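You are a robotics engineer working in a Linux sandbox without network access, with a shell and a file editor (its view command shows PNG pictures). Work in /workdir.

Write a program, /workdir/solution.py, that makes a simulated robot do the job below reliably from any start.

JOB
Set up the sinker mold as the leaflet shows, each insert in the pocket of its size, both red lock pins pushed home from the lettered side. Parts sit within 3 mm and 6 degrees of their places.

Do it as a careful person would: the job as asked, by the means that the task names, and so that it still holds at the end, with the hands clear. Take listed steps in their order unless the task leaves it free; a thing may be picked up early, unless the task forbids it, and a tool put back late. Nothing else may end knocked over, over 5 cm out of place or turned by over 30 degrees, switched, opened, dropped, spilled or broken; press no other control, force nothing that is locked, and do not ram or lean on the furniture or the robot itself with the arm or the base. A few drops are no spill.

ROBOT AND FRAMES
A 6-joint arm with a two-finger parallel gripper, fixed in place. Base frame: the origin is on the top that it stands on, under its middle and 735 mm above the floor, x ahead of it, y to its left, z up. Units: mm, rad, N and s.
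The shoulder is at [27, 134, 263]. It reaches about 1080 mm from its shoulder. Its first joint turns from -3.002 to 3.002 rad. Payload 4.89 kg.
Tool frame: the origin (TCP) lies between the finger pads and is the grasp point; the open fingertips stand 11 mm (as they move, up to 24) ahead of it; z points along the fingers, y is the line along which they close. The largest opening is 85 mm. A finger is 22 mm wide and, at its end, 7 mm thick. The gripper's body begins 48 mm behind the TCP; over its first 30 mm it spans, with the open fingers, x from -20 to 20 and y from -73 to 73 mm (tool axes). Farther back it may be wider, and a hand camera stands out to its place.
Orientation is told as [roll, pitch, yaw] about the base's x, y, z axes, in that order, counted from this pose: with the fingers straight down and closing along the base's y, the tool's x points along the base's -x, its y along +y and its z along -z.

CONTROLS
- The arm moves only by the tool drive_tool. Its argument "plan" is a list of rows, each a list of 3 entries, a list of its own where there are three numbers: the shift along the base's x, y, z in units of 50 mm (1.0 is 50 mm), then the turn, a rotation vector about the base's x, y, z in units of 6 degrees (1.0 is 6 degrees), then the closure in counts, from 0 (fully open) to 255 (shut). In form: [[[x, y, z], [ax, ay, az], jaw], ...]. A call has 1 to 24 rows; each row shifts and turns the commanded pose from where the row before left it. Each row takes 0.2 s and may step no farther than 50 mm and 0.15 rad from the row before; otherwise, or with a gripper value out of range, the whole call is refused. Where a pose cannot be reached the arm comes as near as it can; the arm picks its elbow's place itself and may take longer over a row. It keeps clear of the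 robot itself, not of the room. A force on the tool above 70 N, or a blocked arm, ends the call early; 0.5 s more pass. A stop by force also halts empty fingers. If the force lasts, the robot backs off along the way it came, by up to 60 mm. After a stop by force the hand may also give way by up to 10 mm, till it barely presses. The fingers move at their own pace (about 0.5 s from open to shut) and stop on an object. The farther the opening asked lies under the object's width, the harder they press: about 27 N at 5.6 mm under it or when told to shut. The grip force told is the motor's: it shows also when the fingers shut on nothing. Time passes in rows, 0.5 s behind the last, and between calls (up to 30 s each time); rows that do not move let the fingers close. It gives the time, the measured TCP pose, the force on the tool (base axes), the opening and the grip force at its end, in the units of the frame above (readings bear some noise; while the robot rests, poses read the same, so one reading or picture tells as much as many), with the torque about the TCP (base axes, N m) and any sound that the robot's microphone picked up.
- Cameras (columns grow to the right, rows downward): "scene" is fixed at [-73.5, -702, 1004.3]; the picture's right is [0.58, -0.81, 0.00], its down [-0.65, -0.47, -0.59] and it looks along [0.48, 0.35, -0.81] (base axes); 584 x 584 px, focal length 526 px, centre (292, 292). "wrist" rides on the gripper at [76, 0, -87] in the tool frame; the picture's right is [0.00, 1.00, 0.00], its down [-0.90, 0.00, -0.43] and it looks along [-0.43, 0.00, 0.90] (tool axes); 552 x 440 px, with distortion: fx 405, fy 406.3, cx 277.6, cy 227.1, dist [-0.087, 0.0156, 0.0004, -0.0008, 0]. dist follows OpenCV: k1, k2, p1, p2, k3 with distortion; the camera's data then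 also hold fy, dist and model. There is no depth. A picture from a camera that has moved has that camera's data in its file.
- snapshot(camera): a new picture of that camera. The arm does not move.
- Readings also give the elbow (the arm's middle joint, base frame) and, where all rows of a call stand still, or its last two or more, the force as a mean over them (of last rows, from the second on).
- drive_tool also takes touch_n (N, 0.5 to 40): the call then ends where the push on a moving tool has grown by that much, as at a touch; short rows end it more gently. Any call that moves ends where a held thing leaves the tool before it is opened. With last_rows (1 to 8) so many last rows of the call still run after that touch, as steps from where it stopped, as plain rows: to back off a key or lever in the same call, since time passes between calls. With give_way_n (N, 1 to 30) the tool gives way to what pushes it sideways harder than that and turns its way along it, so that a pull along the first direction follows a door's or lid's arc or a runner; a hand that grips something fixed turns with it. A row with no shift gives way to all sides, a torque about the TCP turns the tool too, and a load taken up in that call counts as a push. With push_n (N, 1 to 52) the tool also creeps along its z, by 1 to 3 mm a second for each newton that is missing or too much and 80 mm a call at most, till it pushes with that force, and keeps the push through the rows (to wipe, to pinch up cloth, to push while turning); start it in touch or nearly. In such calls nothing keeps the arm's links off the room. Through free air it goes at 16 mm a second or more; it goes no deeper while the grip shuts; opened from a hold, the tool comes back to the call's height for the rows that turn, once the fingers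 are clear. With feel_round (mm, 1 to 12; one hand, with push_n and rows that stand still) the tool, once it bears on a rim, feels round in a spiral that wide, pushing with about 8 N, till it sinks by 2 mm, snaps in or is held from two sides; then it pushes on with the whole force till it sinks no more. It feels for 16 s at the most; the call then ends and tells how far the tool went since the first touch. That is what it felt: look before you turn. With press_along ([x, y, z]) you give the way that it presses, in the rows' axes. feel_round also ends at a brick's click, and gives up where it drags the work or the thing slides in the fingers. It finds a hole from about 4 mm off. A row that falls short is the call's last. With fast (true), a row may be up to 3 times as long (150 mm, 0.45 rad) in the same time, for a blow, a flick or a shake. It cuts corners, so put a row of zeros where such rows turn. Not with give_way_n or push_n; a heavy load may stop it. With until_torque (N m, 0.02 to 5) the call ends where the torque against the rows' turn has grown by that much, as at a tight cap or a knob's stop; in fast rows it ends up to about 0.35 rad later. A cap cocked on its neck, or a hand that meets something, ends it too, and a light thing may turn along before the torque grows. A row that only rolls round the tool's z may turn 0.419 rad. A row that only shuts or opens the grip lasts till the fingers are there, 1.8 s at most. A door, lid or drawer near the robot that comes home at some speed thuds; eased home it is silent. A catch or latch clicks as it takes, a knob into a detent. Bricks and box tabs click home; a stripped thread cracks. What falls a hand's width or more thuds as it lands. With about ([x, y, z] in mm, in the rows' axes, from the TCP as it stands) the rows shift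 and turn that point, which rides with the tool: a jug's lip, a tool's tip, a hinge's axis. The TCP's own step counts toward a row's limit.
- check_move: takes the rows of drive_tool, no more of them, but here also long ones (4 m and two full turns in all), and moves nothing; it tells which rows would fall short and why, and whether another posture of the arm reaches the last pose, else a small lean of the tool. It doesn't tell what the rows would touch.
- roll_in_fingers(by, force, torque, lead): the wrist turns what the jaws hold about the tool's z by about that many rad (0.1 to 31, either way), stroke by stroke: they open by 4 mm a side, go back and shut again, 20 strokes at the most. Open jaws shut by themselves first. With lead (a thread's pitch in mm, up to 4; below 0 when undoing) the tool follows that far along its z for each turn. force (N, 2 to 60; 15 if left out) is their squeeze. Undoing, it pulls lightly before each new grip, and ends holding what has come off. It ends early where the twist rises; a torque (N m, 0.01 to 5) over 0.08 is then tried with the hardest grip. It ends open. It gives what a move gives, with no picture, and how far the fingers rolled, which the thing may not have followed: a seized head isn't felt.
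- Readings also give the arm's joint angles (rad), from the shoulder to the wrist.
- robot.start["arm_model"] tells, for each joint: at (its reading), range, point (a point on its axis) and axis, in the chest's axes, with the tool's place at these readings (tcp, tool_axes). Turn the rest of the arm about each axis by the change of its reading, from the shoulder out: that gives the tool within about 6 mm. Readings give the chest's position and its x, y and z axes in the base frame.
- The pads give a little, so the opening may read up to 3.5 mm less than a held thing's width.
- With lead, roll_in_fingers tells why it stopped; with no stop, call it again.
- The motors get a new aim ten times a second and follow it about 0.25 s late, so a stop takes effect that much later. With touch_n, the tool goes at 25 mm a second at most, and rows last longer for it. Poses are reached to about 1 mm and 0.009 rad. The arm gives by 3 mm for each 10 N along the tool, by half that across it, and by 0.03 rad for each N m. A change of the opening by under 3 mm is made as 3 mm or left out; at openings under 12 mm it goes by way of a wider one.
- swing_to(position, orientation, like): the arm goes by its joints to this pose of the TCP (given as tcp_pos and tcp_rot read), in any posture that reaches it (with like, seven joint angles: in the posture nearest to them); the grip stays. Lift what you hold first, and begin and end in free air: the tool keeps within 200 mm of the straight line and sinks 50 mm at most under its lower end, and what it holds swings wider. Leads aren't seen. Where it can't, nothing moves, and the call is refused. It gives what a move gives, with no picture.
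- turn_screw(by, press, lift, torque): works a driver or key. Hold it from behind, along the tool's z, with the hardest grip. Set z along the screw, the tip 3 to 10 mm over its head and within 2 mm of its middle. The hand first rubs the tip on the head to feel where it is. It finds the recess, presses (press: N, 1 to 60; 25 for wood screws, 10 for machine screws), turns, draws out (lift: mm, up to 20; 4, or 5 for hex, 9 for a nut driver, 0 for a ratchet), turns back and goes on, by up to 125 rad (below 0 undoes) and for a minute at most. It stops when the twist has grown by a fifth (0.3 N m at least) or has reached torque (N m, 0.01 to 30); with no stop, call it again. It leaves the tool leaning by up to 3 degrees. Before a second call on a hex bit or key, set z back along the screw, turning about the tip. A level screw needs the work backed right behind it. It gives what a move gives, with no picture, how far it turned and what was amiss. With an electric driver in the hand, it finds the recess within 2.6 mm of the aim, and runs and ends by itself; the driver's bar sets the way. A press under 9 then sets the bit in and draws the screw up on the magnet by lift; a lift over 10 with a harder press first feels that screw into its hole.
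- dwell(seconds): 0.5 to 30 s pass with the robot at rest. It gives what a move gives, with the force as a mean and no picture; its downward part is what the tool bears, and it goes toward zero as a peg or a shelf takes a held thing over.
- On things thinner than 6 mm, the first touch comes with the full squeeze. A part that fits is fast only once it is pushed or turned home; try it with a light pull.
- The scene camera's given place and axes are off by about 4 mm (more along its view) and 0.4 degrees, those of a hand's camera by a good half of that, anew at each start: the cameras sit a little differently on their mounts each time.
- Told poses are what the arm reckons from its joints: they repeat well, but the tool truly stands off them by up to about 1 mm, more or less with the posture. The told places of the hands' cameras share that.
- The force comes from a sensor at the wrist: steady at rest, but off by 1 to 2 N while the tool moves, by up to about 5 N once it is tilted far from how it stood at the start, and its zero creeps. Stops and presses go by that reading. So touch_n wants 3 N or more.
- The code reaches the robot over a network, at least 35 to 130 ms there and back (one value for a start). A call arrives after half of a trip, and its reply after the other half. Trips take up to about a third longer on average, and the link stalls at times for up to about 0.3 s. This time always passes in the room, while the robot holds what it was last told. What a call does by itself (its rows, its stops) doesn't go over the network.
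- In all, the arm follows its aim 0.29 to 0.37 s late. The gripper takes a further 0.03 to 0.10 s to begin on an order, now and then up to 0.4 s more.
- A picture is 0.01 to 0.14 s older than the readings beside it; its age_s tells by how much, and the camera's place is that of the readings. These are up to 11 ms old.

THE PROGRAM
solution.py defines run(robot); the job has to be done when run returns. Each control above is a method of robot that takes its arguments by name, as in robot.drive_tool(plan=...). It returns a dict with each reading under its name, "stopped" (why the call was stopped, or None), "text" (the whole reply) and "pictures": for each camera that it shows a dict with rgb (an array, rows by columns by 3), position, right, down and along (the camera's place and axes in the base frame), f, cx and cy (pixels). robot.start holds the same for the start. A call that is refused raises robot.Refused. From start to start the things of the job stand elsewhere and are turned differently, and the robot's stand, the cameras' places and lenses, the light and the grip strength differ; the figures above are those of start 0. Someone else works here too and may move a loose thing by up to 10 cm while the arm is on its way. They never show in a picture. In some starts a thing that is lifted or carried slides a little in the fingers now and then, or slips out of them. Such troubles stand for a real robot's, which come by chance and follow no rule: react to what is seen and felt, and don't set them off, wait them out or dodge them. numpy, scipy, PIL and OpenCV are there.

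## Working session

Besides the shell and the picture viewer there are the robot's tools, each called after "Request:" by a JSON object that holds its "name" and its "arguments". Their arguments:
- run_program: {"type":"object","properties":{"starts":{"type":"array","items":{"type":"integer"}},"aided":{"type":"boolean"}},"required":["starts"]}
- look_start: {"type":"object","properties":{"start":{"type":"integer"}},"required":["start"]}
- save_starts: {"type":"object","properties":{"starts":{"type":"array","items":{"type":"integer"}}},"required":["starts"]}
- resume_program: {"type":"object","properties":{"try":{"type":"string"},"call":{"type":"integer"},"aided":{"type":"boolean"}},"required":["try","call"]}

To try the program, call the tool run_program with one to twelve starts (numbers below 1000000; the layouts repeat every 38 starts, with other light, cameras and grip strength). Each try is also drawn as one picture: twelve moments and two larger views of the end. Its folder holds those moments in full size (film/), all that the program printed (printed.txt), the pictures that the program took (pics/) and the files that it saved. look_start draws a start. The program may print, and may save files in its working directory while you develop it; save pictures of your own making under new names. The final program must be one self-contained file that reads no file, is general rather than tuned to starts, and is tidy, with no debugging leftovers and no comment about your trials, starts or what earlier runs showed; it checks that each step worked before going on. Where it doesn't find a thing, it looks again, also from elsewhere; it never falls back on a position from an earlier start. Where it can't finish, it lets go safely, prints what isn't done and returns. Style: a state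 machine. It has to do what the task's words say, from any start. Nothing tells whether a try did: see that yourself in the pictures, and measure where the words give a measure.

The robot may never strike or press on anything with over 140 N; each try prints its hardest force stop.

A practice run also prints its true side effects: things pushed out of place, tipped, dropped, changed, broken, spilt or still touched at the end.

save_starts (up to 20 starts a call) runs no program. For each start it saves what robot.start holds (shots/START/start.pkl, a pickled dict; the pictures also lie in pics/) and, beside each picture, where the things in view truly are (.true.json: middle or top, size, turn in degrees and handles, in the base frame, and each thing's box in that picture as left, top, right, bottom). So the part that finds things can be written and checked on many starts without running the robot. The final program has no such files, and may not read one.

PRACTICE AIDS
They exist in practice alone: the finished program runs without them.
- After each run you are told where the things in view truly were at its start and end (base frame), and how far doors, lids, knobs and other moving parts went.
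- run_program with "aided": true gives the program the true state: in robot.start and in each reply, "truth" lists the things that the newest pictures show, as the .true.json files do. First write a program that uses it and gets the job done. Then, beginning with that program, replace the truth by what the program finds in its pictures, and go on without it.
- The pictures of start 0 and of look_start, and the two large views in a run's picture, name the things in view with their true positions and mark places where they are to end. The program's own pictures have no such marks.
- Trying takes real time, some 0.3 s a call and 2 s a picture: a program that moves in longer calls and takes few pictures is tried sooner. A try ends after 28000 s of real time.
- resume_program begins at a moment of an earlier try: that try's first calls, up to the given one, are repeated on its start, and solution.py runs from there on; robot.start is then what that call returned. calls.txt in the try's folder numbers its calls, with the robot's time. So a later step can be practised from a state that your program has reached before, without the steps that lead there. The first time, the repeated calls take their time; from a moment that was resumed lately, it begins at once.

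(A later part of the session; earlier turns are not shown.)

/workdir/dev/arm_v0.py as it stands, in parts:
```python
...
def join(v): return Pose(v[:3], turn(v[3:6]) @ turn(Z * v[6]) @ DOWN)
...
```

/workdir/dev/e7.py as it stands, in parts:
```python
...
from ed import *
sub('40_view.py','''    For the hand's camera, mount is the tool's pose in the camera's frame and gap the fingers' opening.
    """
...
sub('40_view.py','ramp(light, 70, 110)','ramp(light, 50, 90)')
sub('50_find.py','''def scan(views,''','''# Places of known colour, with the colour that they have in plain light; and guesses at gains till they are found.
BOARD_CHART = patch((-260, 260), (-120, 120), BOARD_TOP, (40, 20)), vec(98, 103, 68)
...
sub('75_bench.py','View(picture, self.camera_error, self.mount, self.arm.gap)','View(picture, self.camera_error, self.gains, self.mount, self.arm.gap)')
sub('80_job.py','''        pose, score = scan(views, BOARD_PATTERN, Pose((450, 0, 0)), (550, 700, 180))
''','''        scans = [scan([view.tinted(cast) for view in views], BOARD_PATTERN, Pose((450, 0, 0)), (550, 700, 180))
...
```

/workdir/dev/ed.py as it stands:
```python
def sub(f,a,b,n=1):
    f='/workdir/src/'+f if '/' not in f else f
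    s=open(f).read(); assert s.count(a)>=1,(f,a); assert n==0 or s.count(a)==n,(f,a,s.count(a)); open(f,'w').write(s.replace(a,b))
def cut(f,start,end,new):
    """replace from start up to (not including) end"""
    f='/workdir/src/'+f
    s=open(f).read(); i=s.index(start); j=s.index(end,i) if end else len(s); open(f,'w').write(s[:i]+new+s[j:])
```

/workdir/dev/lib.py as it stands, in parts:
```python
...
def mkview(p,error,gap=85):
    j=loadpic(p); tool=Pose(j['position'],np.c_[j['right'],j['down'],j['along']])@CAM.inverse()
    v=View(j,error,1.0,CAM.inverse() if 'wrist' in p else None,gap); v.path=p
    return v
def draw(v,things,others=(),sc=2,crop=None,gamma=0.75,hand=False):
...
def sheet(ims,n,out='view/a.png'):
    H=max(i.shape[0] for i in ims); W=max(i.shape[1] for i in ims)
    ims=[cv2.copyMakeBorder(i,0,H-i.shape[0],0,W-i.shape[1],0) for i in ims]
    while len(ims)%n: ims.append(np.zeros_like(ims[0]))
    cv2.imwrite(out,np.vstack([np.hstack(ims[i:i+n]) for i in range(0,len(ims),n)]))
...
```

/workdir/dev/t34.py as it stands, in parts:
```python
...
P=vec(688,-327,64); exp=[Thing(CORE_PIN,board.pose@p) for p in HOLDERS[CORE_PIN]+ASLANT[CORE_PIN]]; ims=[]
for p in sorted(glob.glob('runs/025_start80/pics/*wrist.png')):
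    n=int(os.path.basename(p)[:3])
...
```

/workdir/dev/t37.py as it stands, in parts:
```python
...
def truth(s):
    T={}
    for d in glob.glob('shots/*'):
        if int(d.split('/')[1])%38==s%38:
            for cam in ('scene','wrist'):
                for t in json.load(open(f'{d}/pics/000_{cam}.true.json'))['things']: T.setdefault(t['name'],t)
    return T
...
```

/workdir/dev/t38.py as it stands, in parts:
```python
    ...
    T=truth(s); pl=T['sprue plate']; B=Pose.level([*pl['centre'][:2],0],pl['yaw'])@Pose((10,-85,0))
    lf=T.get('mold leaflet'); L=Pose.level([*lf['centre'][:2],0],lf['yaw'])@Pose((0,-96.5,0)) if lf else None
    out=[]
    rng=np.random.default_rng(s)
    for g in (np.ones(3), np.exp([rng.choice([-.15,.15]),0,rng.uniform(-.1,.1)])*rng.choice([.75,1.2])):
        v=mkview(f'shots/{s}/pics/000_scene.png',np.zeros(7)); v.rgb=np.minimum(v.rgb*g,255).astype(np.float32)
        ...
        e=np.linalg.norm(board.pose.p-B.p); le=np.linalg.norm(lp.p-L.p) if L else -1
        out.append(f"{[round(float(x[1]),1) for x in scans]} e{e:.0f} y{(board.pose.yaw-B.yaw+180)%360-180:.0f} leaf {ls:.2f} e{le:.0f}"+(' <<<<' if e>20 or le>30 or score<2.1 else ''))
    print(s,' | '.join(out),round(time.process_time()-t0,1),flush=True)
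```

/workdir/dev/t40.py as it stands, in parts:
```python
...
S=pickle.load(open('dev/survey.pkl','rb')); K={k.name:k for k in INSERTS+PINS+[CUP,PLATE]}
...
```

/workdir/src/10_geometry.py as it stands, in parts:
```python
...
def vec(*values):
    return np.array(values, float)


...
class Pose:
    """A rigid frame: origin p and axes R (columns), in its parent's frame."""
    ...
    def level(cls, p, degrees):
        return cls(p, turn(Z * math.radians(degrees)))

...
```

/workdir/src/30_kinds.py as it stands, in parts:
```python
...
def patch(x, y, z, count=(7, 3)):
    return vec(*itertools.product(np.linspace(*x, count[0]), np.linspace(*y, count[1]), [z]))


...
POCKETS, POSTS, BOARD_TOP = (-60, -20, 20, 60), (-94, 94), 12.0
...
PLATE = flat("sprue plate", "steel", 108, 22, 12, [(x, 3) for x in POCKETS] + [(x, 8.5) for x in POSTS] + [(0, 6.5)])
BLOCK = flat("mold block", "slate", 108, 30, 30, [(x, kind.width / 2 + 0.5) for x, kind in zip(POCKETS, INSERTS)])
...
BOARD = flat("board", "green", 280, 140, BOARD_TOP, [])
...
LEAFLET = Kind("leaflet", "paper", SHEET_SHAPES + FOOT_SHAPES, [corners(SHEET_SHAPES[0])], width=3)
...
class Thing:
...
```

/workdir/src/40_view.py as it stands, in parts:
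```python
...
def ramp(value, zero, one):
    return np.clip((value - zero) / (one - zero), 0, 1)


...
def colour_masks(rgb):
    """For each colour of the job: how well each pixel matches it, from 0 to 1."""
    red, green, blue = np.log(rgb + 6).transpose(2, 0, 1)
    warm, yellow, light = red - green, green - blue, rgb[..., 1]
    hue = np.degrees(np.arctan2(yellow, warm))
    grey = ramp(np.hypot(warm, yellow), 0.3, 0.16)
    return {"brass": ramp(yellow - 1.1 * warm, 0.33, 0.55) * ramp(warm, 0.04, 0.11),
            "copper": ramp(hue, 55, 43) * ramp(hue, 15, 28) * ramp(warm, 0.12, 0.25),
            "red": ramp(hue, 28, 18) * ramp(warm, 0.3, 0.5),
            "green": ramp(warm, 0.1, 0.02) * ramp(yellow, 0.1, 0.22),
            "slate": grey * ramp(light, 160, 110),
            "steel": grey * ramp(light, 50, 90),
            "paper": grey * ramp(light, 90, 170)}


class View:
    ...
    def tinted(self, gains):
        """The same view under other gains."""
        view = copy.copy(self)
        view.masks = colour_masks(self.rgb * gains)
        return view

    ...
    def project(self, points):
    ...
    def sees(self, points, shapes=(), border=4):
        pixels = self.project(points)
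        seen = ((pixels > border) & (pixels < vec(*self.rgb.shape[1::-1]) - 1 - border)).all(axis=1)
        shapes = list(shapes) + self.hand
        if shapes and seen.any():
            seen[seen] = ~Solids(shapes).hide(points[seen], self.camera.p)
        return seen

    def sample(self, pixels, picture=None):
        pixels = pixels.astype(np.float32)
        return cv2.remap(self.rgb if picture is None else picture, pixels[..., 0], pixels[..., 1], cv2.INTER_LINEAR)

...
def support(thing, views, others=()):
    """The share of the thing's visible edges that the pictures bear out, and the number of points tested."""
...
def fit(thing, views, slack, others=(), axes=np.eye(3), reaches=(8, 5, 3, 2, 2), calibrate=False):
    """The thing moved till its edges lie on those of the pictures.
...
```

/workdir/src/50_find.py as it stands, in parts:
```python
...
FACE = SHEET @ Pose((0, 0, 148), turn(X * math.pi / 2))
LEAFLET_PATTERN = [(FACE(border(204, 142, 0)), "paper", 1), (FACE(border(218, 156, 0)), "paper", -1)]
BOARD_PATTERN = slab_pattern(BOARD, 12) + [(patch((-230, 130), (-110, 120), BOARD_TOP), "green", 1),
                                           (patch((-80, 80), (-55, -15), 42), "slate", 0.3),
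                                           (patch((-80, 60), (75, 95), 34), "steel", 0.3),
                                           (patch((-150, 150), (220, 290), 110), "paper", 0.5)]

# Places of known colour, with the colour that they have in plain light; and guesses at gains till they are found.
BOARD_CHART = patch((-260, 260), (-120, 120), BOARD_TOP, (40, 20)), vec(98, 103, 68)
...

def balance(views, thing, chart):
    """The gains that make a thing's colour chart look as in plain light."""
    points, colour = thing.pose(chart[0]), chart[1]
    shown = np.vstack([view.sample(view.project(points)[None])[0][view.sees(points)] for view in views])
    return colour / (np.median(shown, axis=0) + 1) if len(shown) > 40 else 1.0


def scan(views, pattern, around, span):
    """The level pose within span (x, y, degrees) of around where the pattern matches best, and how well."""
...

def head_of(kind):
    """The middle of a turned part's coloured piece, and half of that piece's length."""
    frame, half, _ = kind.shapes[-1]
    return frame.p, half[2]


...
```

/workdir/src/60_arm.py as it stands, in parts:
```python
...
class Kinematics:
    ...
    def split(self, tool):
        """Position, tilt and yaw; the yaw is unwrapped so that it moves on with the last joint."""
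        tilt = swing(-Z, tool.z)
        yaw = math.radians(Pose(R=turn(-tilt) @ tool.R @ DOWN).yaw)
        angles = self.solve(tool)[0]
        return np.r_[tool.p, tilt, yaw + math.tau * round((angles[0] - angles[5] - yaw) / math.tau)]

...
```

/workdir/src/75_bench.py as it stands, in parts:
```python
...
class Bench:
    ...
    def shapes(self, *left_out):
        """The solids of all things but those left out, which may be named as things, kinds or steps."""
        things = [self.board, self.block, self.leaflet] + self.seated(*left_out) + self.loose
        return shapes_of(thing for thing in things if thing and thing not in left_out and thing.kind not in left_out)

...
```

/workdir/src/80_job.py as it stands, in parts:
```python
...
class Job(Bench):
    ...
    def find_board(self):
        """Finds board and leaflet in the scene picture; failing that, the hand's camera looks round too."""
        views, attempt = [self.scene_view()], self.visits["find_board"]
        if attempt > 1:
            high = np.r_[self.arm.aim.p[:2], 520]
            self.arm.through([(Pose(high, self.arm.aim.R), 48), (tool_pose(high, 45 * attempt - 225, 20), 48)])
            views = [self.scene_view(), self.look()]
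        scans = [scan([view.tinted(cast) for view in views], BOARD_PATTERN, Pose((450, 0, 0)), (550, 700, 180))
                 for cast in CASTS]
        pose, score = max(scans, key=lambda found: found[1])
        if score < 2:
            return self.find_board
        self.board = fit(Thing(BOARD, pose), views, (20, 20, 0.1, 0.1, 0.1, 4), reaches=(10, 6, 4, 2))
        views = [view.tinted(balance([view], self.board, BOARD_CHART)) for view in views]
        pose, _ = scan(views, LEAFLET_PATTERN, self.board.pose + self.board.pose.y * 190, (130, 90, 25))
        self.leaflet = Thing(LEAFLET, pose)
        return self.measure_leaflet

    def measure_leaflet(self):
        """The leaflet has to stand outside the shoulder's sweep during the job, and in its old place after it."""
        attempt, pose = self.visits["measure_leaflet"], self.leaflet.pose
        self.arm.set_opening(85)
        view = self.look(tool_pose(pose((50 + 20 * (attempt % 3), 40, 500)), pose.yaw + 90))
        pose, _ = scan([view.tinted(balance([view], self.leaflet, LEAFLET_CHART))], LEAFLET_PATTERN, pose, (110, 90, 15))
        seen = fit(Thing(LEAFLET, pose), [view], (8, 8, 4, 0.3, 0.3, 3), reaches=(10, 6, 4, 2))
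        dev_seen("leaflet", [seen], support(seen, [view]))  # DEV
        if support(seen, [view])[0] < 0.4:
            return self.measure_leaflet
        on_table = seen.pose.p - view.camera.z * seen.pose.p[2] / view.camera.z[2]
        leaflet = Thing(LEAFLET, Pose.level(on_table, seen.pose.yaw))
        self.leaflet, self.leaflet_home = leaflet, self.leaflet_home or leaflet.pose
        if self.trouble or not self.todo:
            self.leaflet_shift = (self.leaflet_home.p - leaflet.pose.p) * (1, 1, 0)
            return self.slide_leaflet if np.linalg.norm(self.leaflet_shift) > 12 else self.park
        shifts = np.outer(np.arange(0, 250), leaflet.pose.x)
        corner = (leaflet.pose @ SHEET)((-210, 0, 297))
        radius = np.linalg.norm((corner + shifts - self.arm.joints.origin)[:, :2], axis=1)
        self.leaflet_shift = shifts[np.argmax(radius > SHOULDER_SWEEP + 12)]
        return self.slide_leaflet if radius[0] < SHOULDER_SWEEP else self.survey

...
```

View /workdir/view/a.png

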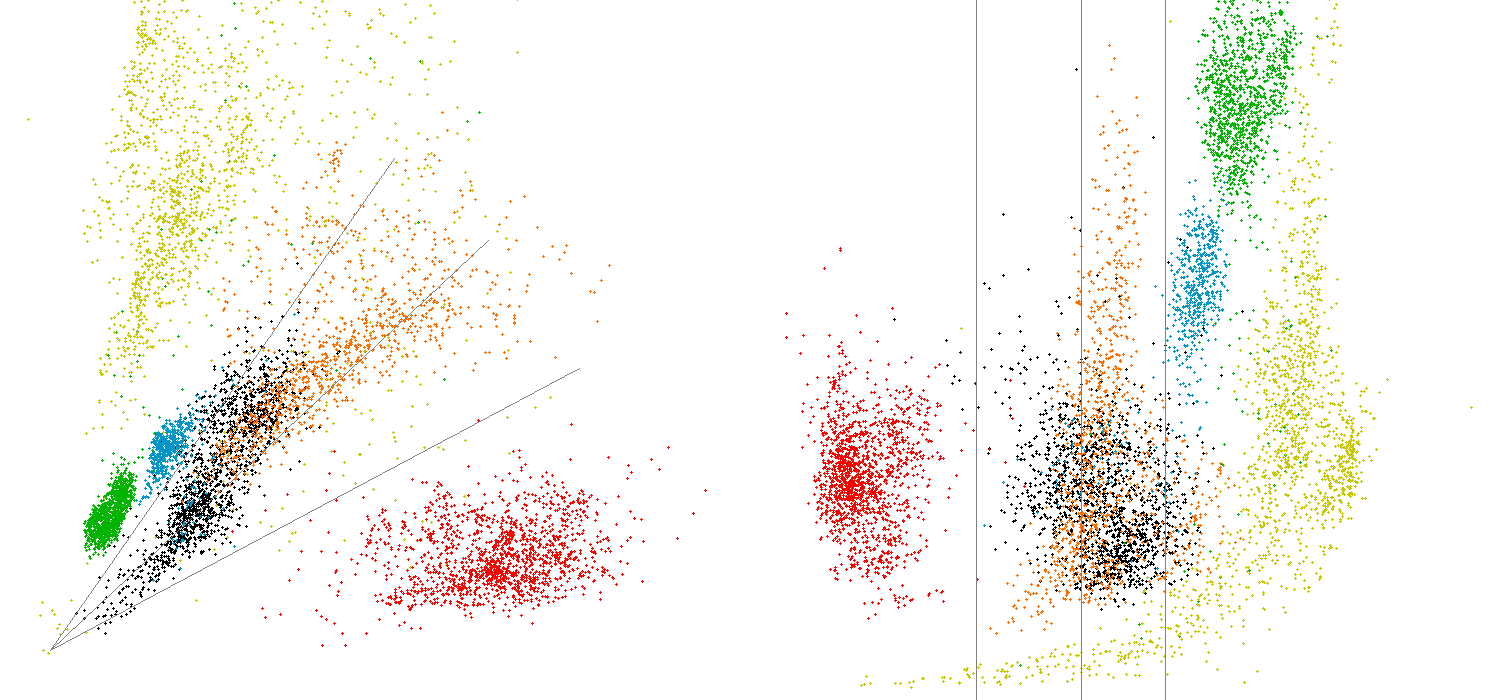

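```bash
cd /workdir; python - <<'E'
import sys; sys.path.insert(0,'dev')
from ed import *
cut('50_find.py','# Places of known colour','def balance','''# Places of known colour, each with the colour that it has in plain light; and gains to try till they are found.
BOARD_CHART = np.vstack([patch((-230, 140), (-125, -90), BOARD_TOP, (38, 5)),
                         patch((-260, -140), (-80, 40), BOARD_TOP, (12, 12))]), vec(98, 103, 68)
LEAFLET_CHART = FACE(patch((-190, 190), (-130, 130), 0, (30, 20))), vec(170, 170, 168)
CASTS = np.exp(np.outer((0, 0.1, -0.1, 0.2, -0.2), (1, 0, -0.4)))


''')
sub('40_view.py','ramp(hue, 55, 43)','ramp(hue, 58, 49)')
sub('50_find.py','colour / (np.median(shown, axis=0) + 1)','colour / np.median(shown, axis=0).clip(20)')
E
cat > dev/t42.py <<'E'
import sys; sys.path.insert(0,'dev')
from t40 import *
for run,d in S.items():
    V=[mkview(p,d['err']) for p in d['paths'][:4]]; board=Thing(BOARD,Pose(*d['board'])); block=Thing(BLOCK,Pose(*d['block'])); plate=Thing(PLATE,board.pose@Pose((-10,85,22)))
    P=board.pose(patch((-260, 260), (-120, 120), BOARD_TOP, (40, 20))); sh=board.shapes[1:]+block.shapes+plate.shapes
    gain=vec(98,103,68)/np.median(np.vstack([v.sample(v.project(P)[None])[0][v.sees(P,sh)] for v in V]),axis=0)
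    r=balance(V,board,BOARD_CHART)/gain; print(run[-4:],np.round(np.r_[r[0]/r[1],r[1],r[2]/r[1]],3).tolist())
E
python dev/t42.py; RUNS="$(ls -d runs/027*)"; (OMP_NUM_THREADS=1 python dev/replay.py new gain 1.2 1 0.85 $RUNS > dev/a.txt 2>&1 &  OMP_NUM_THREADS=1 python dev/replay.py new $RUNS > dev/b.txt 2>&1; wait); paste -d'\n' dev/b.txt dev/a.txt
```

```text
1001 [1.019, 0.842, 0.961]
1002 [1.004, 0.866, 0.969]
1003 [1.007, 0.874, 0.978]
1004 [1.014, 0.841, 0.951]
1005 [1.016, 0.79, 0.912]
1006 [1.007, 0.879, 0.943]
1007 [1.014, 0.848, 0.962]
1008 [1.003, 0.878, 0.956]
1009 [1.006, 0.879, 0.954]
1010 [1.01, 0.825, 0.918]
1011 [1.008, 0.867, 0.95]
1012 [1.015, 0.911, 0.984]
start1001 5 [0.88 0.88 0.88] 1:0.83 1/2:0.92 1/4:0.92 2:0.90 C:0.93 C:0.93 C:0.91 C:0.89 L:0.74 L:0.70 CUP:0.78 PL:0.91
start1001 5 [0.73 0.88 1.04] 1:0.82 1/2:0.91 1/4:0.91 2:0.87 C:0.93 C:0.93 C:0.91 C:0.89 L:0.73 L:0.67 CUP:0.78 PL:0.92
start1002 5 [0.9  0.86 0.8 ] 1:0.87 1/2:0.89 1/4:0.87 2:0.79 C:0.91 C:0.91 C:0.91 C:0.84 L:0.69 L:0.67 CUP:0.70 PL:0.89
start1002 5 [0.76 0.86 0.95] 1:0.86 1/2:0.87 1/4:0.86 2:0.81 C:0.92 C:0.91 C:0.90 C:0.84 L:0.72 L:0.69 CUP:0.69 PL:0.90
start1003 5 [1.2  1.25 1.3 ] 1:0.84 1/2:0.80 1/4:0.89 2:0.91 C:0.93 C:0.92 C:0.91 C:0.90 L:0.74 L:0.71 CUP:0.81 PL:0.94
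start1003 5 [1.01 1.25 1.53] 1:0.83 1/2:0.79 1/4:0.89 2:0.91 C:0.93 C:0.92 C:0.92 C:0.89 L:0.74 L:0.69 CUP:0.80 PL:0.93
start1004 5 [0.8  0.79 0.76] 1:0.86 1/2:0.91 1/4:0.90 2:0.83 C:0.94 C:0.92 C:0.90 C:0.86 L:0.73 L:0.72 CUP:0.71 PL:0.95
start1004 5 [0.67 0.79 0.9 ] 1:0.86 1/2:0.90 1/4:0.89 2:0.83 C:0.93 C:0.92 C:0.90 C:0.86 L:0.72 L:0.70 CUP:0.70 PL:0.95
start1005 5 [0.81 0.78 0.72] 1:0.70 1/2:0.65 1/4:0.63 2:0.83 C:0.82 C:0.76 C:0.76 C:0.72 L:0.69 L:0.66 CUP:0.63 PL:0.72
start1005 5 [0.67 0.78 0.85] 1:0.70 1/2:0.62 1/4:0.61 2:0.79 C:0.82 C:0.77 C:0.75 C:0.73 L:0.71 L:0.67 CUP:0.63 PL:0.73
start1006 5 [0.83 0.83 0.81] 1:0.72 1/2:0.59 1/4:0.81 2:0.77 C:0.90 C:0.84 C:0.78 C:0.76 L:0.81 L:0.63 CUP:0.64 PL:0.75
start1006 5 [0.7  0.83 0.96] 1:0.70 1/2:0.53 1/4:0.76 2:0.75 C:0.89 C:0.84 C:0.78 C:0.75 L:0.72 L:0.65 CUP:0.60 PL:0.75
start1007 3 [0.98 1.03 1.01] 1:0.87 1/2:0.84 1/4:0.81 2:0.87 C:0.89 C:0.84 C:0.82 C:0.81 L:0.68 L:0.63 CUP:0.67 PL:0.86
start1007 3 [0.82 1.03 1.2 ] 1:0.86 1/2:0.82 1/4:0.78 2:0.84 C:0.89 C:0.84 C:0.82 C:0.81 L:0.69 L:0.68 CUP:0.56 PL:0.86
start1008 4 [0.86 0.86 0.79] 1:0.86 1/2:0.92 1/4:0.85 2:0.80 C:0.93 C:0.90 C:0.89 C:0.86 L:0.76 L:0.69 CUP:0.87 PL:0.90
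start1008 5 [0.71 0.85 0.92] 1:0.71 1/2:0.63 2:0.75 L:0.74 CUP:0.84 PL:0.75
start1009 3 [0.92 0.91 0.9 ] 1:0.79 1/2:0.87 1/4:0.84 2:0.88 C:0.91 C:0.85 C:0.79 C:0.79 L:0.74 L:0.67 CUP:0.59 PL:0.78
start1009 3 [0.77 0.91 1.07] 1:0.77 1/2:0.85 1/4:0.83 2:0.85 C:0.90 C:0.85 C:0.80 C:0.78 L:0.71 L:0.65 CUP:0.60 PL:0.78
start1010 3 [0.76 0.76 0.71] 1:0.74 1/2:0.88 1/4:0.94 2:0.86 C:0.84 C:0.75 C:0.73 C:0.69 L:0.67 L:0.64 CUP:0.74 PL:0.72
start1010 3 [0.63 0.76 0.84] 1:0.73 1/2:0.86 1/4:0.94 2:0.85 C:0.84 C:0.76 C:0.73 C:0.69 L:0.69 L:0.60 CUP:0.72 PL:0.74
start1011 3 [0.93 0.94 0.91] 1/2:0.80 1/4:0.80 1/4:0.71 2:0.86 C:0.92 C:0.88 C:0.83 C:0.80 L:0.72 L:0.71 CUP:0.74 PL:0.90
start1011 3 [0.78 0.94 1.08] 1/2:0.77 1/4:0.78 1/4:0.70 2:0.83 C:0.92 C:0.87 C:0.83 C:0.82 L:0.72 L:0.72 CUP:0.72 PL:0.91
start1012 3 [0.86 0.86 0.83] 1:0.84 1/2:0.82 1/4:0.84 2:0.70 C:0.91 C:0.86 C:0.86 C:0.79 L:0.71 L:0.61 CUP:0.71 PL:0.82
start1012 3 [0.72 0.86 0.98] 1:0.81 1/2:0.77 1/4:0.83 2:0.68 C:0.91 C:0.87 C:0.83 C:0.79 L:0.71 L:0.61 CUP:0.71 PL:0.82
```

```bash
cd /workdir; python - <<'E'
import sys; sys.path.insert(0,'dev')
from ed import *
sub('50_find.py','vec(98, 103, 68)','vec(113, 120, 83)')
E
cat > dev/t43.py <<'E'
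import sys; sys.path.insert(0,'dev')
from t40 import *
from t37 import truth
ims=[]
for run,d in S.items():
    s=int(run.split('start')[1]); T=truth(s); lf=T.get('mold leaflet'); board=Thing(BOARD,Pose(*d['board']))
    L=Pose.level([*lf['centre'][:2],0],lf['yaw'])@Pose((0,-96.5,0)) if lf else board.pose@Pose((0,188,0))
    P=[p for p in sorted(glob.glob(run+'/pics/*wrist.png')) if '/000_' not in p]
    for p in P[:P.index(d['paths'][0])][:(2 if s==1008 else 1)]:
        v=mkview(p,np.zeros(7)); out=[]
        g=balance([v],Thing(LEAFLET,L),LEAFLET_CHART)
        for w in (v,v.tinted(g)):
            pose,sc=scan([w],LEAFLET_PATTERN,L+vec(15,10,0),(110,90,15))
            seen=fit(Thing(LEAFLET,pose),[v],(8,8,4,.3,.3,3),reaches=(10,6,4,2))
            out.append(f"scan {sc:.2f} {np.round(pose.p-L.p)} fit {np.round(seen.pose.p-L.p)} {support(seen,[v])[0]:.2f}")
        print(s,g,' | '.join(out)); ims.append(draw(v,[seen],sc=.6))
sheet(ims,5)
E
python dev/t43.py
```

```text
1001 [1.04 1.07 1.13] scan 0.65 [3. 1. 0.] fit [ 2. -1. -3.] 0.98 | scan 0.69 [ 1. -0.  0.] fit [ 2. -1. -3.] 0.98
1002 [1.09 1.05 1.04] scan 0.68 [0. 2. 0.] fit [ 2.  1. -2.] 0.97 | scan 0.71 [1. 1. 0.] fit [ 2.  1. -2.] 0.97
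1003 [1.33 1.4  1.51] scan 0.33 [5. 2. 0.] fit [ 2. -1. -1.] 0.98 | scan 0.70 [-0. -3.  0.] fit [ 2. -1. -1.] 0.98
1004 [0.9  0.91 0.95] scan 0.72 [-3. -3.  0.] fit [-1. -1. -0.] 0.98 | scan 0.70 [-2. -3.  0.] fit [-1. -1. -0.] 0.98
1005 [0.93 0.93 0.94] scan 0.83 [ 5. -0.  0.] fit [ 4. -0. -2.] 0.98 | scan 0.79 [4. 0. 0.] fit [ 4. -0. -2.] 0.98
1006 [0.96 0.97 1.01] scan 0.68 [ 3. -4.  0.] fit [ 2. -5. -5.] 0.98 | scan 0.66 [ 3. -4.  0.] fit [ 2. -5. -5.] 0.98
1007 [1.05 1.1  1.15] scan 0.69 [11.  3.  0.] fit [10. -2. -0.] 0.99 | scan 0.75 [12.  3.  0.] fit [10. -2. -0.] 0.99
1008 [1.04 1.06 1.08] scan 0.29 [-0.  0.  0.] fit [ 6.  0. -0.] 0.78 | scan 0.32 [0. 0. 0.] fit [ 6. -0. -1.] 0.77
1008 [0.98 0.99 1.01] scan 0.68 [ 1. -4.  0.] fit [ 2. -2. -1.] 0.99 | scan 0.67 [ 0. -3.  0.] fit [ 2. -2. -1.] 0.99
1009 [0.93 0.94 0.97] scan 0.77 [ 4. -3.  0.] fit [ 2. -5. -4.] 0.98 | scan 0.76 [ 4. -3.  0.] fit [ 2. -5. -4.] 0.98
1010 [0.97 0.97 0.98] scan 0.75 [-1.  3.  0.] fit [-1.  2. -1.] 0.98 | scan 0.73 [-3.  4.  0.] fit [-1.  2. -1.] 0.98
1011 [1.13 1.15 1.19] scan 0.53 [-0.  2.  0.] fit [-1. -1. -2.] 0.97 | scan 0.67 [0. 1. 0.] fit [-1. -1. -2.] 0.97
1012 [0.93 0.93 0.96] scan 0.73 [ 1. -1.  0.] fit [ 0. -1. -2.] 0.98 | scan 0.70 [2. 0. 0.] fit [ 0. -1. -2.] 0.98
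```

View /workdir/view/a.png

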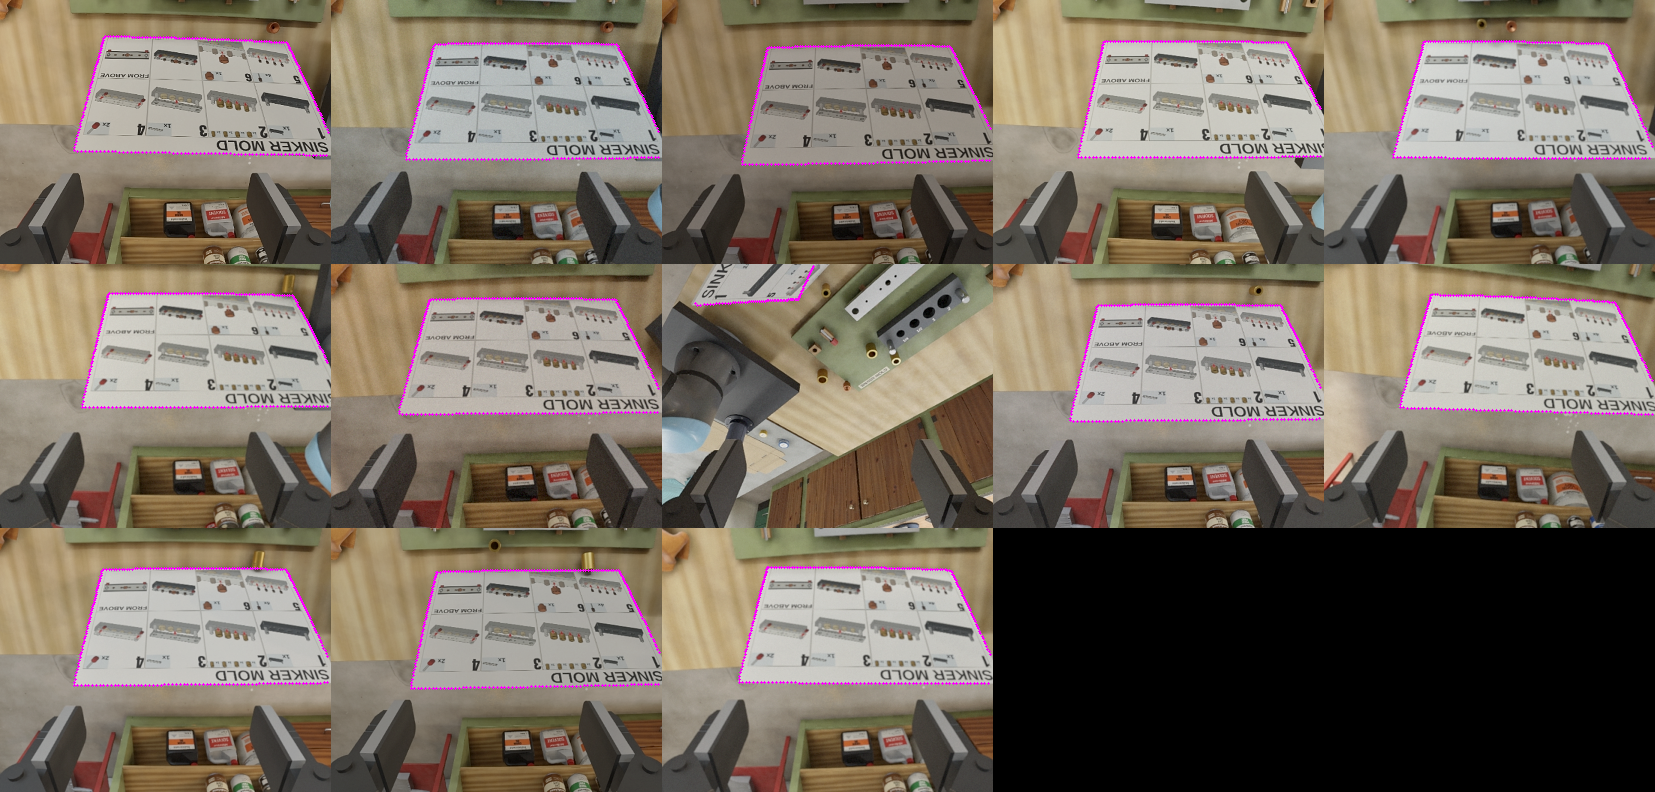

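```bash
cd /workdir; ls runs/027_start1008/pics | head -14 | tr '\n' ' '; cat > dev/t44.py <<'E'
import sys; sys.path.insert(0,'dev')
from t40 import *
ims=[]
for p in sorted(glob.glob('runs/027_start1008/pics/*scene.png'))[1:]:
    v=mkview(p,np.zeros(7)); sc=[scan([v.tinted(c)],BOARD_PATTERN,Pose((450,0,0)),(550,700,180)) for c in CASTS]
    print(p,[(a.p[:2].round().tolist(),round(a.yaw),round(b,2)) for a,b in sc]); pose=max(sc,key=lambda f:f[1])[0]
    ims.append(draw(v,[Thing(BOARD,pose)],sc=1,gamma=1))
d=S['runs/027_start1011']; L=[Thing(K[n],Pose(p,R)) for n,p,R in d['loose'] if 'oz' in n]
for t in L: print(t.kind.name,t.middle,round(t.tilt))
from t37 import truth
print([(n,t['centre'],t['tilt']) for n,t in truth(1011).items() if 'ounce' in n])
for p in d['paths'][:4]: ims.append(draw(mkview(p,d['err']),L,sc=1))
sheet(ims,3)
E
python dev/t44.py
```

```text
000_scene.json 000_scene.png 000_wrist.json 000_wrist.png 001_scene.json 001_scene.png 002_scene.json 002_scene.png 006_scene.json 006_scene.png 007_wrist.json 007_wrist.png 011_wrist.json 011_wrist.png runs/027_start1008/pics/001_scene.png [([490.0, -258.0], 0, np.float64(1.9)), ([488.0, -264.0], 1, np.float64(1.47)), ([161.0, -529.0], 174, np.float64(1.71)), ([686.0, 520.0], -62, np.float64(0.88)), ([285.0, -538.0], -179, np.float64(1.74))]
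runs/027_start1008/pics/002_scene.png [([489.0, -257.0], 0, np.float64(1.9)), ([486.0, -260.0], 1, np.float64(1.48)), ([159.0, -529.0], 172, np.float64(1.72)), ([758.0, 386.0], -63, np.float64(0.87)), ([398.0, -534.0], -177, np.float64(1.73))]
runs/027_start1008/pics/006_scene.png [([487.0, -257.0], 0, np.float64(1.92)), ([503.0, -260.0], 0, np.float64(1.5)), ([158.0, -519.0], 169, np.float64(1.71)), ([890.0, 80.0], -64, np.float64(0.87)), ([399.0, -537.0], -178, np.float64(1.73))]
1/4 oz insert [ 448.09 -365.4    18.01] 1
2 oz insert [ 176.81 -315.81   18.  ] 0
1/2 oz insert [569.91 -74.3   29.  ] 0
1/4 oz insert [367.81 -34.26  10.  ] 90
[('quarter ounce insert', [448.0, -366.0, 18.0], 0), ('half ounce insert', [571.0, -75.0, 30.0], 0), ('one ounce insert', [365.0, -41.0, 19.0], 68), ('two ounce insert', [177.0, -316.0, 18.0], 0)]
```

View /workdir/view/a.png

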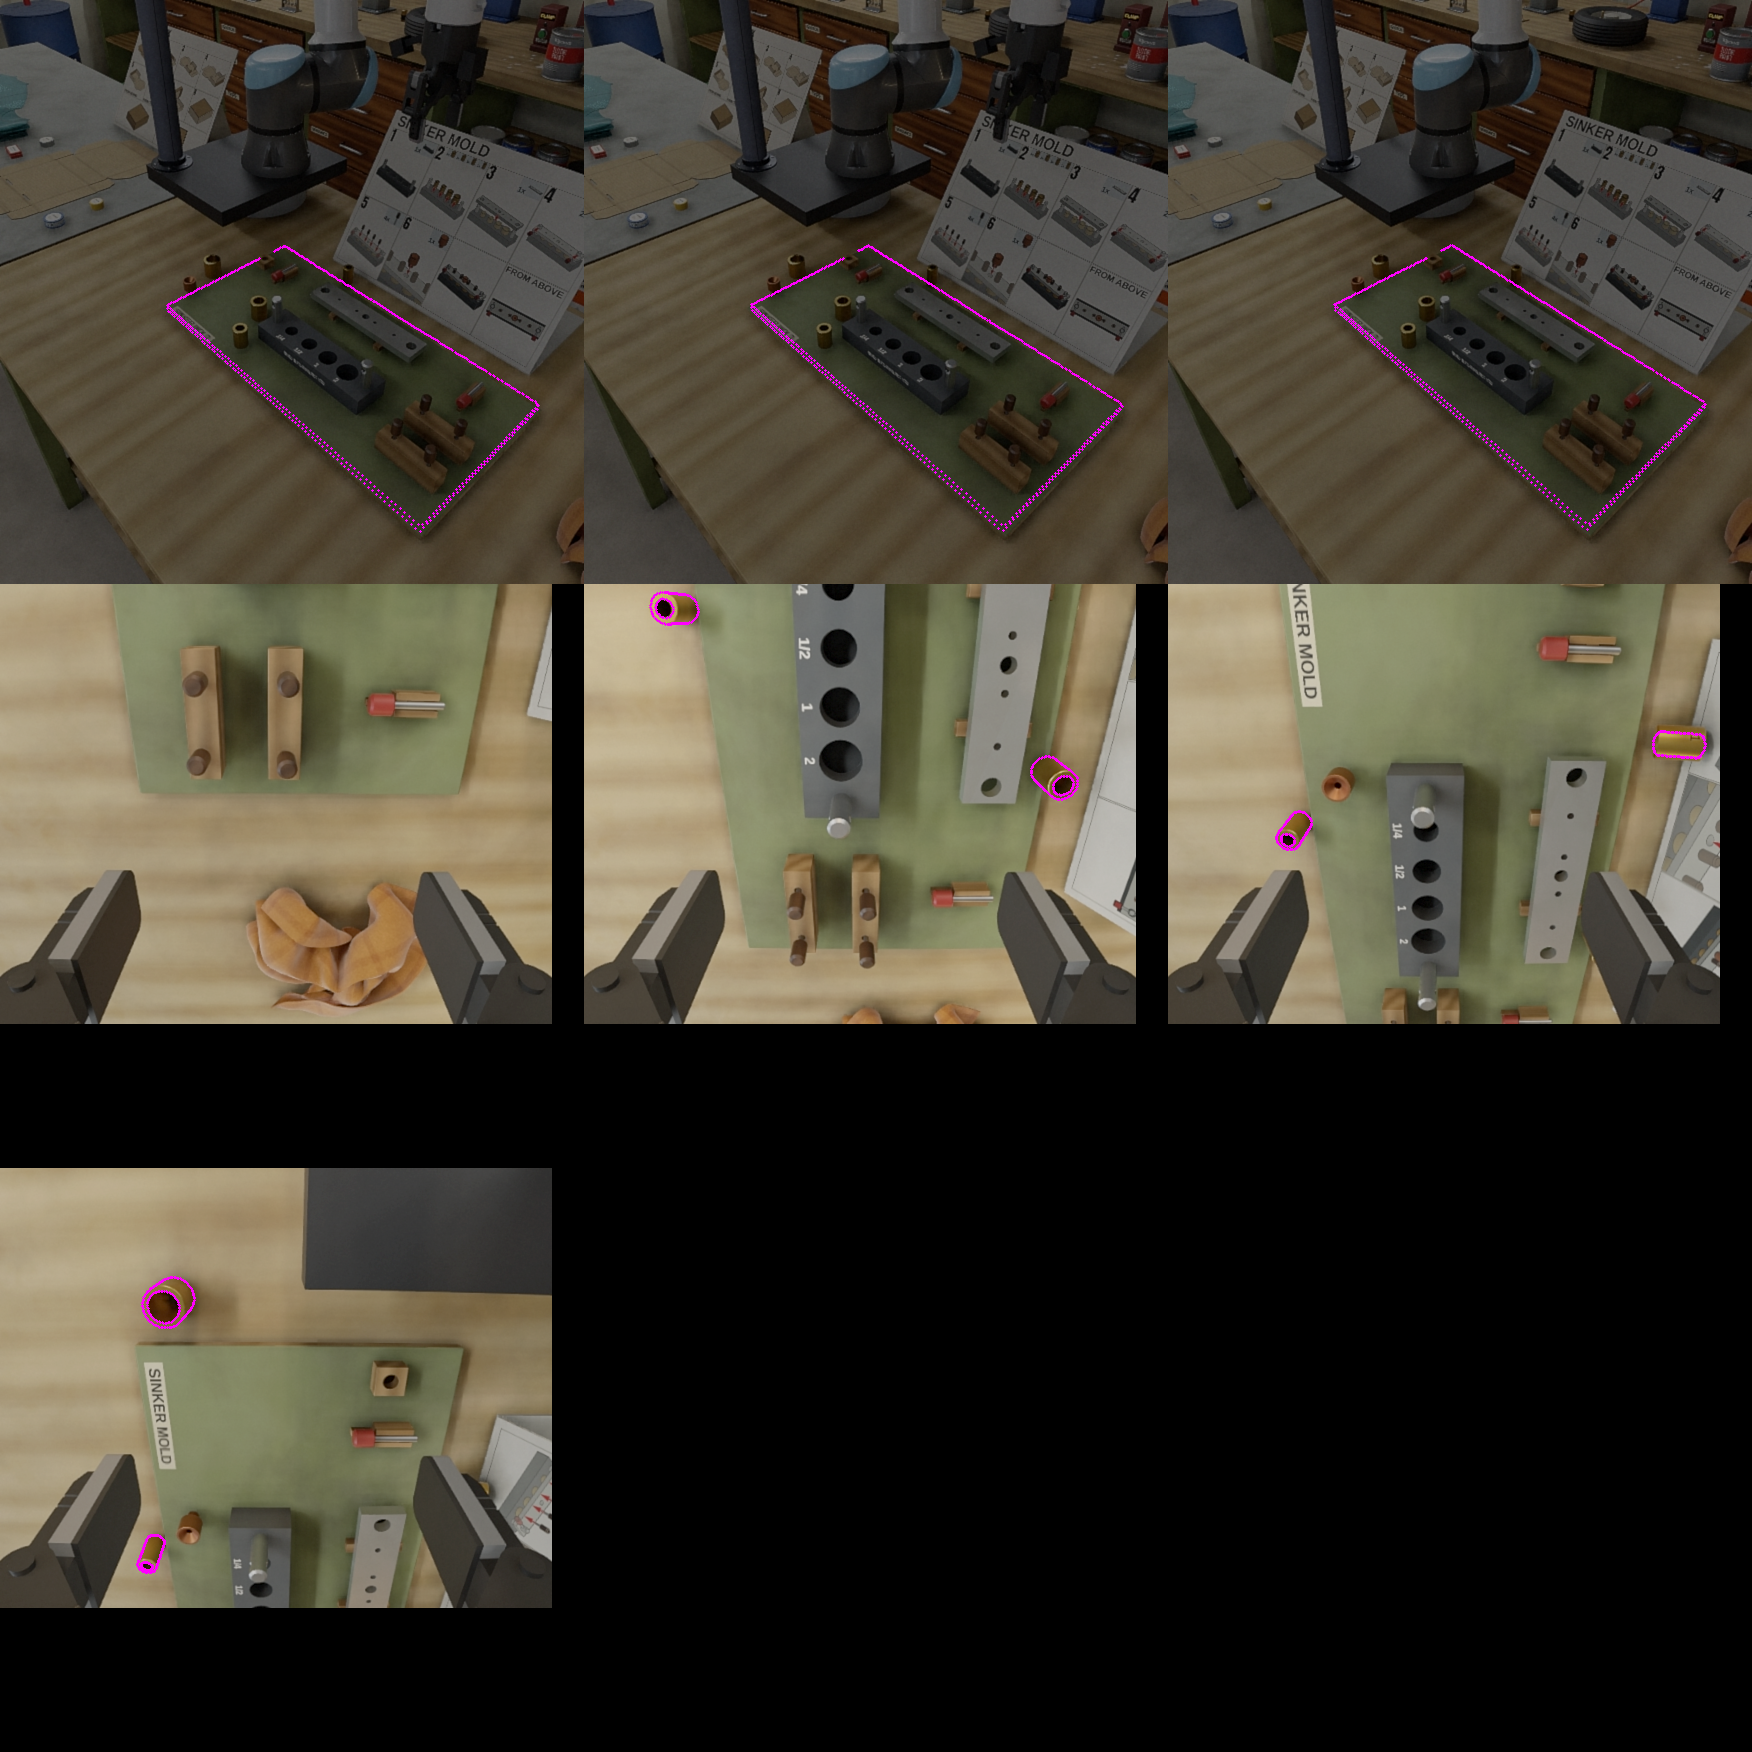

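```bash
cd /workdir; python - <<'E'
import glob,cv2,numpy as np
np.set_printoptions(precision=0,suppress=True,linewidth=200)
for cam in ('scene','wrist'):
    F=glob.glob(f'shots/*/pics/000_{cam}.png')+glob.glob(f'runs/027*/pics/000_{cam}.png')
    M=np.array([np.median(cv2.imread(f)[...,1]) for f in F]); print(cam,np.percentile(M,[0,2,5,25,50,75,95,98,100]))
    o=np.argsort(M); print([(F[i].split('/')[1],M[i]) for i in list(o[:5])+list(o[-4:])])
E
```

```text
scene [ 64. 114. 120. 128. 134. 142. 157. 161. 173.]
[('027_start1008', np.float64(64.0)), ('027_start1001', np.float64(106.0)), ('2040', np.float64(114.0)), ('2045', np.float64(115.0)), ('2020', np.float64(116.0)), ('027_start1011', np.float64(158.0)), ('027_start1004', np.float64(162.0)), ('34', np.float64(165.0)), ('2038', np.float64(173.0))]
wrist [ 82.  96. 101. 115. 124. 133. 153. 161. 173.]
[('027_start1003', np.float64(82.0)), ('2040', np.float64(84.0)), ('2016', np.float64(96.0)), ('2015', np.float64(97.0)), ('2012', np.float64(99.0)), ('2043', np.float64(157.0)), ('2032', np.float64(162.0)), ('2014', np.float64(170.0)), ('2049', np.float64(173.0))]
```

```bash
cd /workdir; python - <<'E'
import sys; sys.path.insert(0,'dev')
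from ed import *
sub('50_find.py','''# Places of known colour, each with the colour that it has in plain light; and gains to try till they are found.
''','''# Places of known colour, each with the colour that it has in plain light.
''')
sub('50_find.py','''CASTS = np.exp(np.outer((0, 0.1, -0.1, 0.2, -0.2), (1, 0, -0.4)))
''','')
sub('50_find.py','''def head_of(kind):''','''def scan_for_board(views):
    """The board's pose and how well it matches, under the best of several guesses at the light's colour."""
    scans = []
    for cast in np.exp(np.outer((0, 0.1, -0.1, 0.2, -0.2), (1, 0, -0.4))):
        evened = [view.tinted(cast * 130 / np.median(view.rgb[..., 1]).clip(10)) for view in views]
        scans.append(scan(evened, BOARD_PATTERN, Pose((450, 0, 0)), (550, 700, 180)))
    return max(scans, key=lambda found: found[1])


def head_of(kind):''')
cut('80_job.py','        scans = [scan(','        if score < 2:','        pose, score = scan_for_board(views)\n')
sub('80_job.py','''        pose, _ = scan([view.tinted(balance([view], self.leaflet, LEAFLET_CHART))], LEAFLET_PATTERN, pose, (110, 90, 15))''','''        view = view.tinted(balance([view], self.leaflet, LEAFLET_CHART))
        pose, _ = scan([view], LEAFLET_PATTERN, pose, (110, 90, 15))''')
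E
python - <<'E'
import glob,cv2,numpy as np
for d in sorted(glob.glob('/workdir/runs/027*')):
    a,b=[cv2.imread(f'{d}/pics/00{i}_scene.png').astype(float) for i in (0,1)]
    print(d[-4:],round(np.median(a[...,1])),round((a-b)[300:,:,1].std()/2**.5,2),end=' | ')
E
sed -i 's/        scans=\[scan.*//; s/        pose,score=max(scans.*/        pose,score=scan_for_board([v])/; s/{\[round(float(x\[1\]),1) for x in scans\]}/{score:.1f}/; s/rng.choice(\[.75,1.2\])/rng.choice([.4,1.3])/' dev/t38.py
(OMP_NUM_THREADS=1 python dev/t38.py 0 > dev/a.txt 2>&1 &  OMP_NUM_THREADS=1 python dev/t38.py 1 > dev/b.txt 2>&1; wait); echo; head -5 dev/a.txt; echo; grep -h '<<<<' dev/a.txt dev/b.txt; cat dev/a.txt dev/b.txt | awk '{print $2}' | sort -n | uniq -c;  cat dev/a.txt dev/b.txt | awk '{print $9}' | sort -n | uniq -c
```

```text
1001 106 1.43 | 1002 121 1.98 | 1003 128 2.63 | 1004 162 2.35 | 1005 125 0.8 | 1006 131 1.55 | 1007 132 2.13 | 1008 64 1.2 | 1009 145 1.77 | 1010 138 0.83 | 1011 158 1.08 | 1012 124 2.51 | 
0 2.9 e10 y-0 leaf 0.77 e10 | 2.9 e10 y-0 leaf 0.77 e10 1.1
2 2.8 e6 y0 leaf 0.71 e11 | 2.7 e6 y0 leaf 0.71 e11 1.0
4 2.9 e22 y-0 leaf 0.77 e28 <<<< | 2.9 e23 y-0 leaf 0.77 e28 <<<< 0.9
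6 2.8 e9 y-0 leaf 0.87 e12 | 2.8 e9 y-0 leaf 0.87 e12 0.9
8 2.9 e7 y-0 leaf 0.84 e9 | 2.6 e7 y-0 leaf 0.84 e9 0.9

4 2.9 e22 y-0 leaf 0.77 e28 <<<< | 2.9 e23 y-0 leaf 0.77 e28 <<<< 0.9
19 2.6 e12 y-0 leaf 0.59 e-1 | 2.1 e12 y-0 leaf 0.59 e-1 <<<< 1.0
2038 2.6 e3 y0 leaf 0.75 e9 | 2.1 e3 y0 leaf 0.51 e3 <<<< 1.1
      2 2.4
      5 2.5
      7 2.6
     11 2.7
     29 2.8
     39 2.9
      7 3.0
      1 |
      2 2.1
      1 2.2
      3 2.4
      9 2.5
      8 2.6
      9 2.7
     26 2.8
     36 2.9
      5 3.0
```

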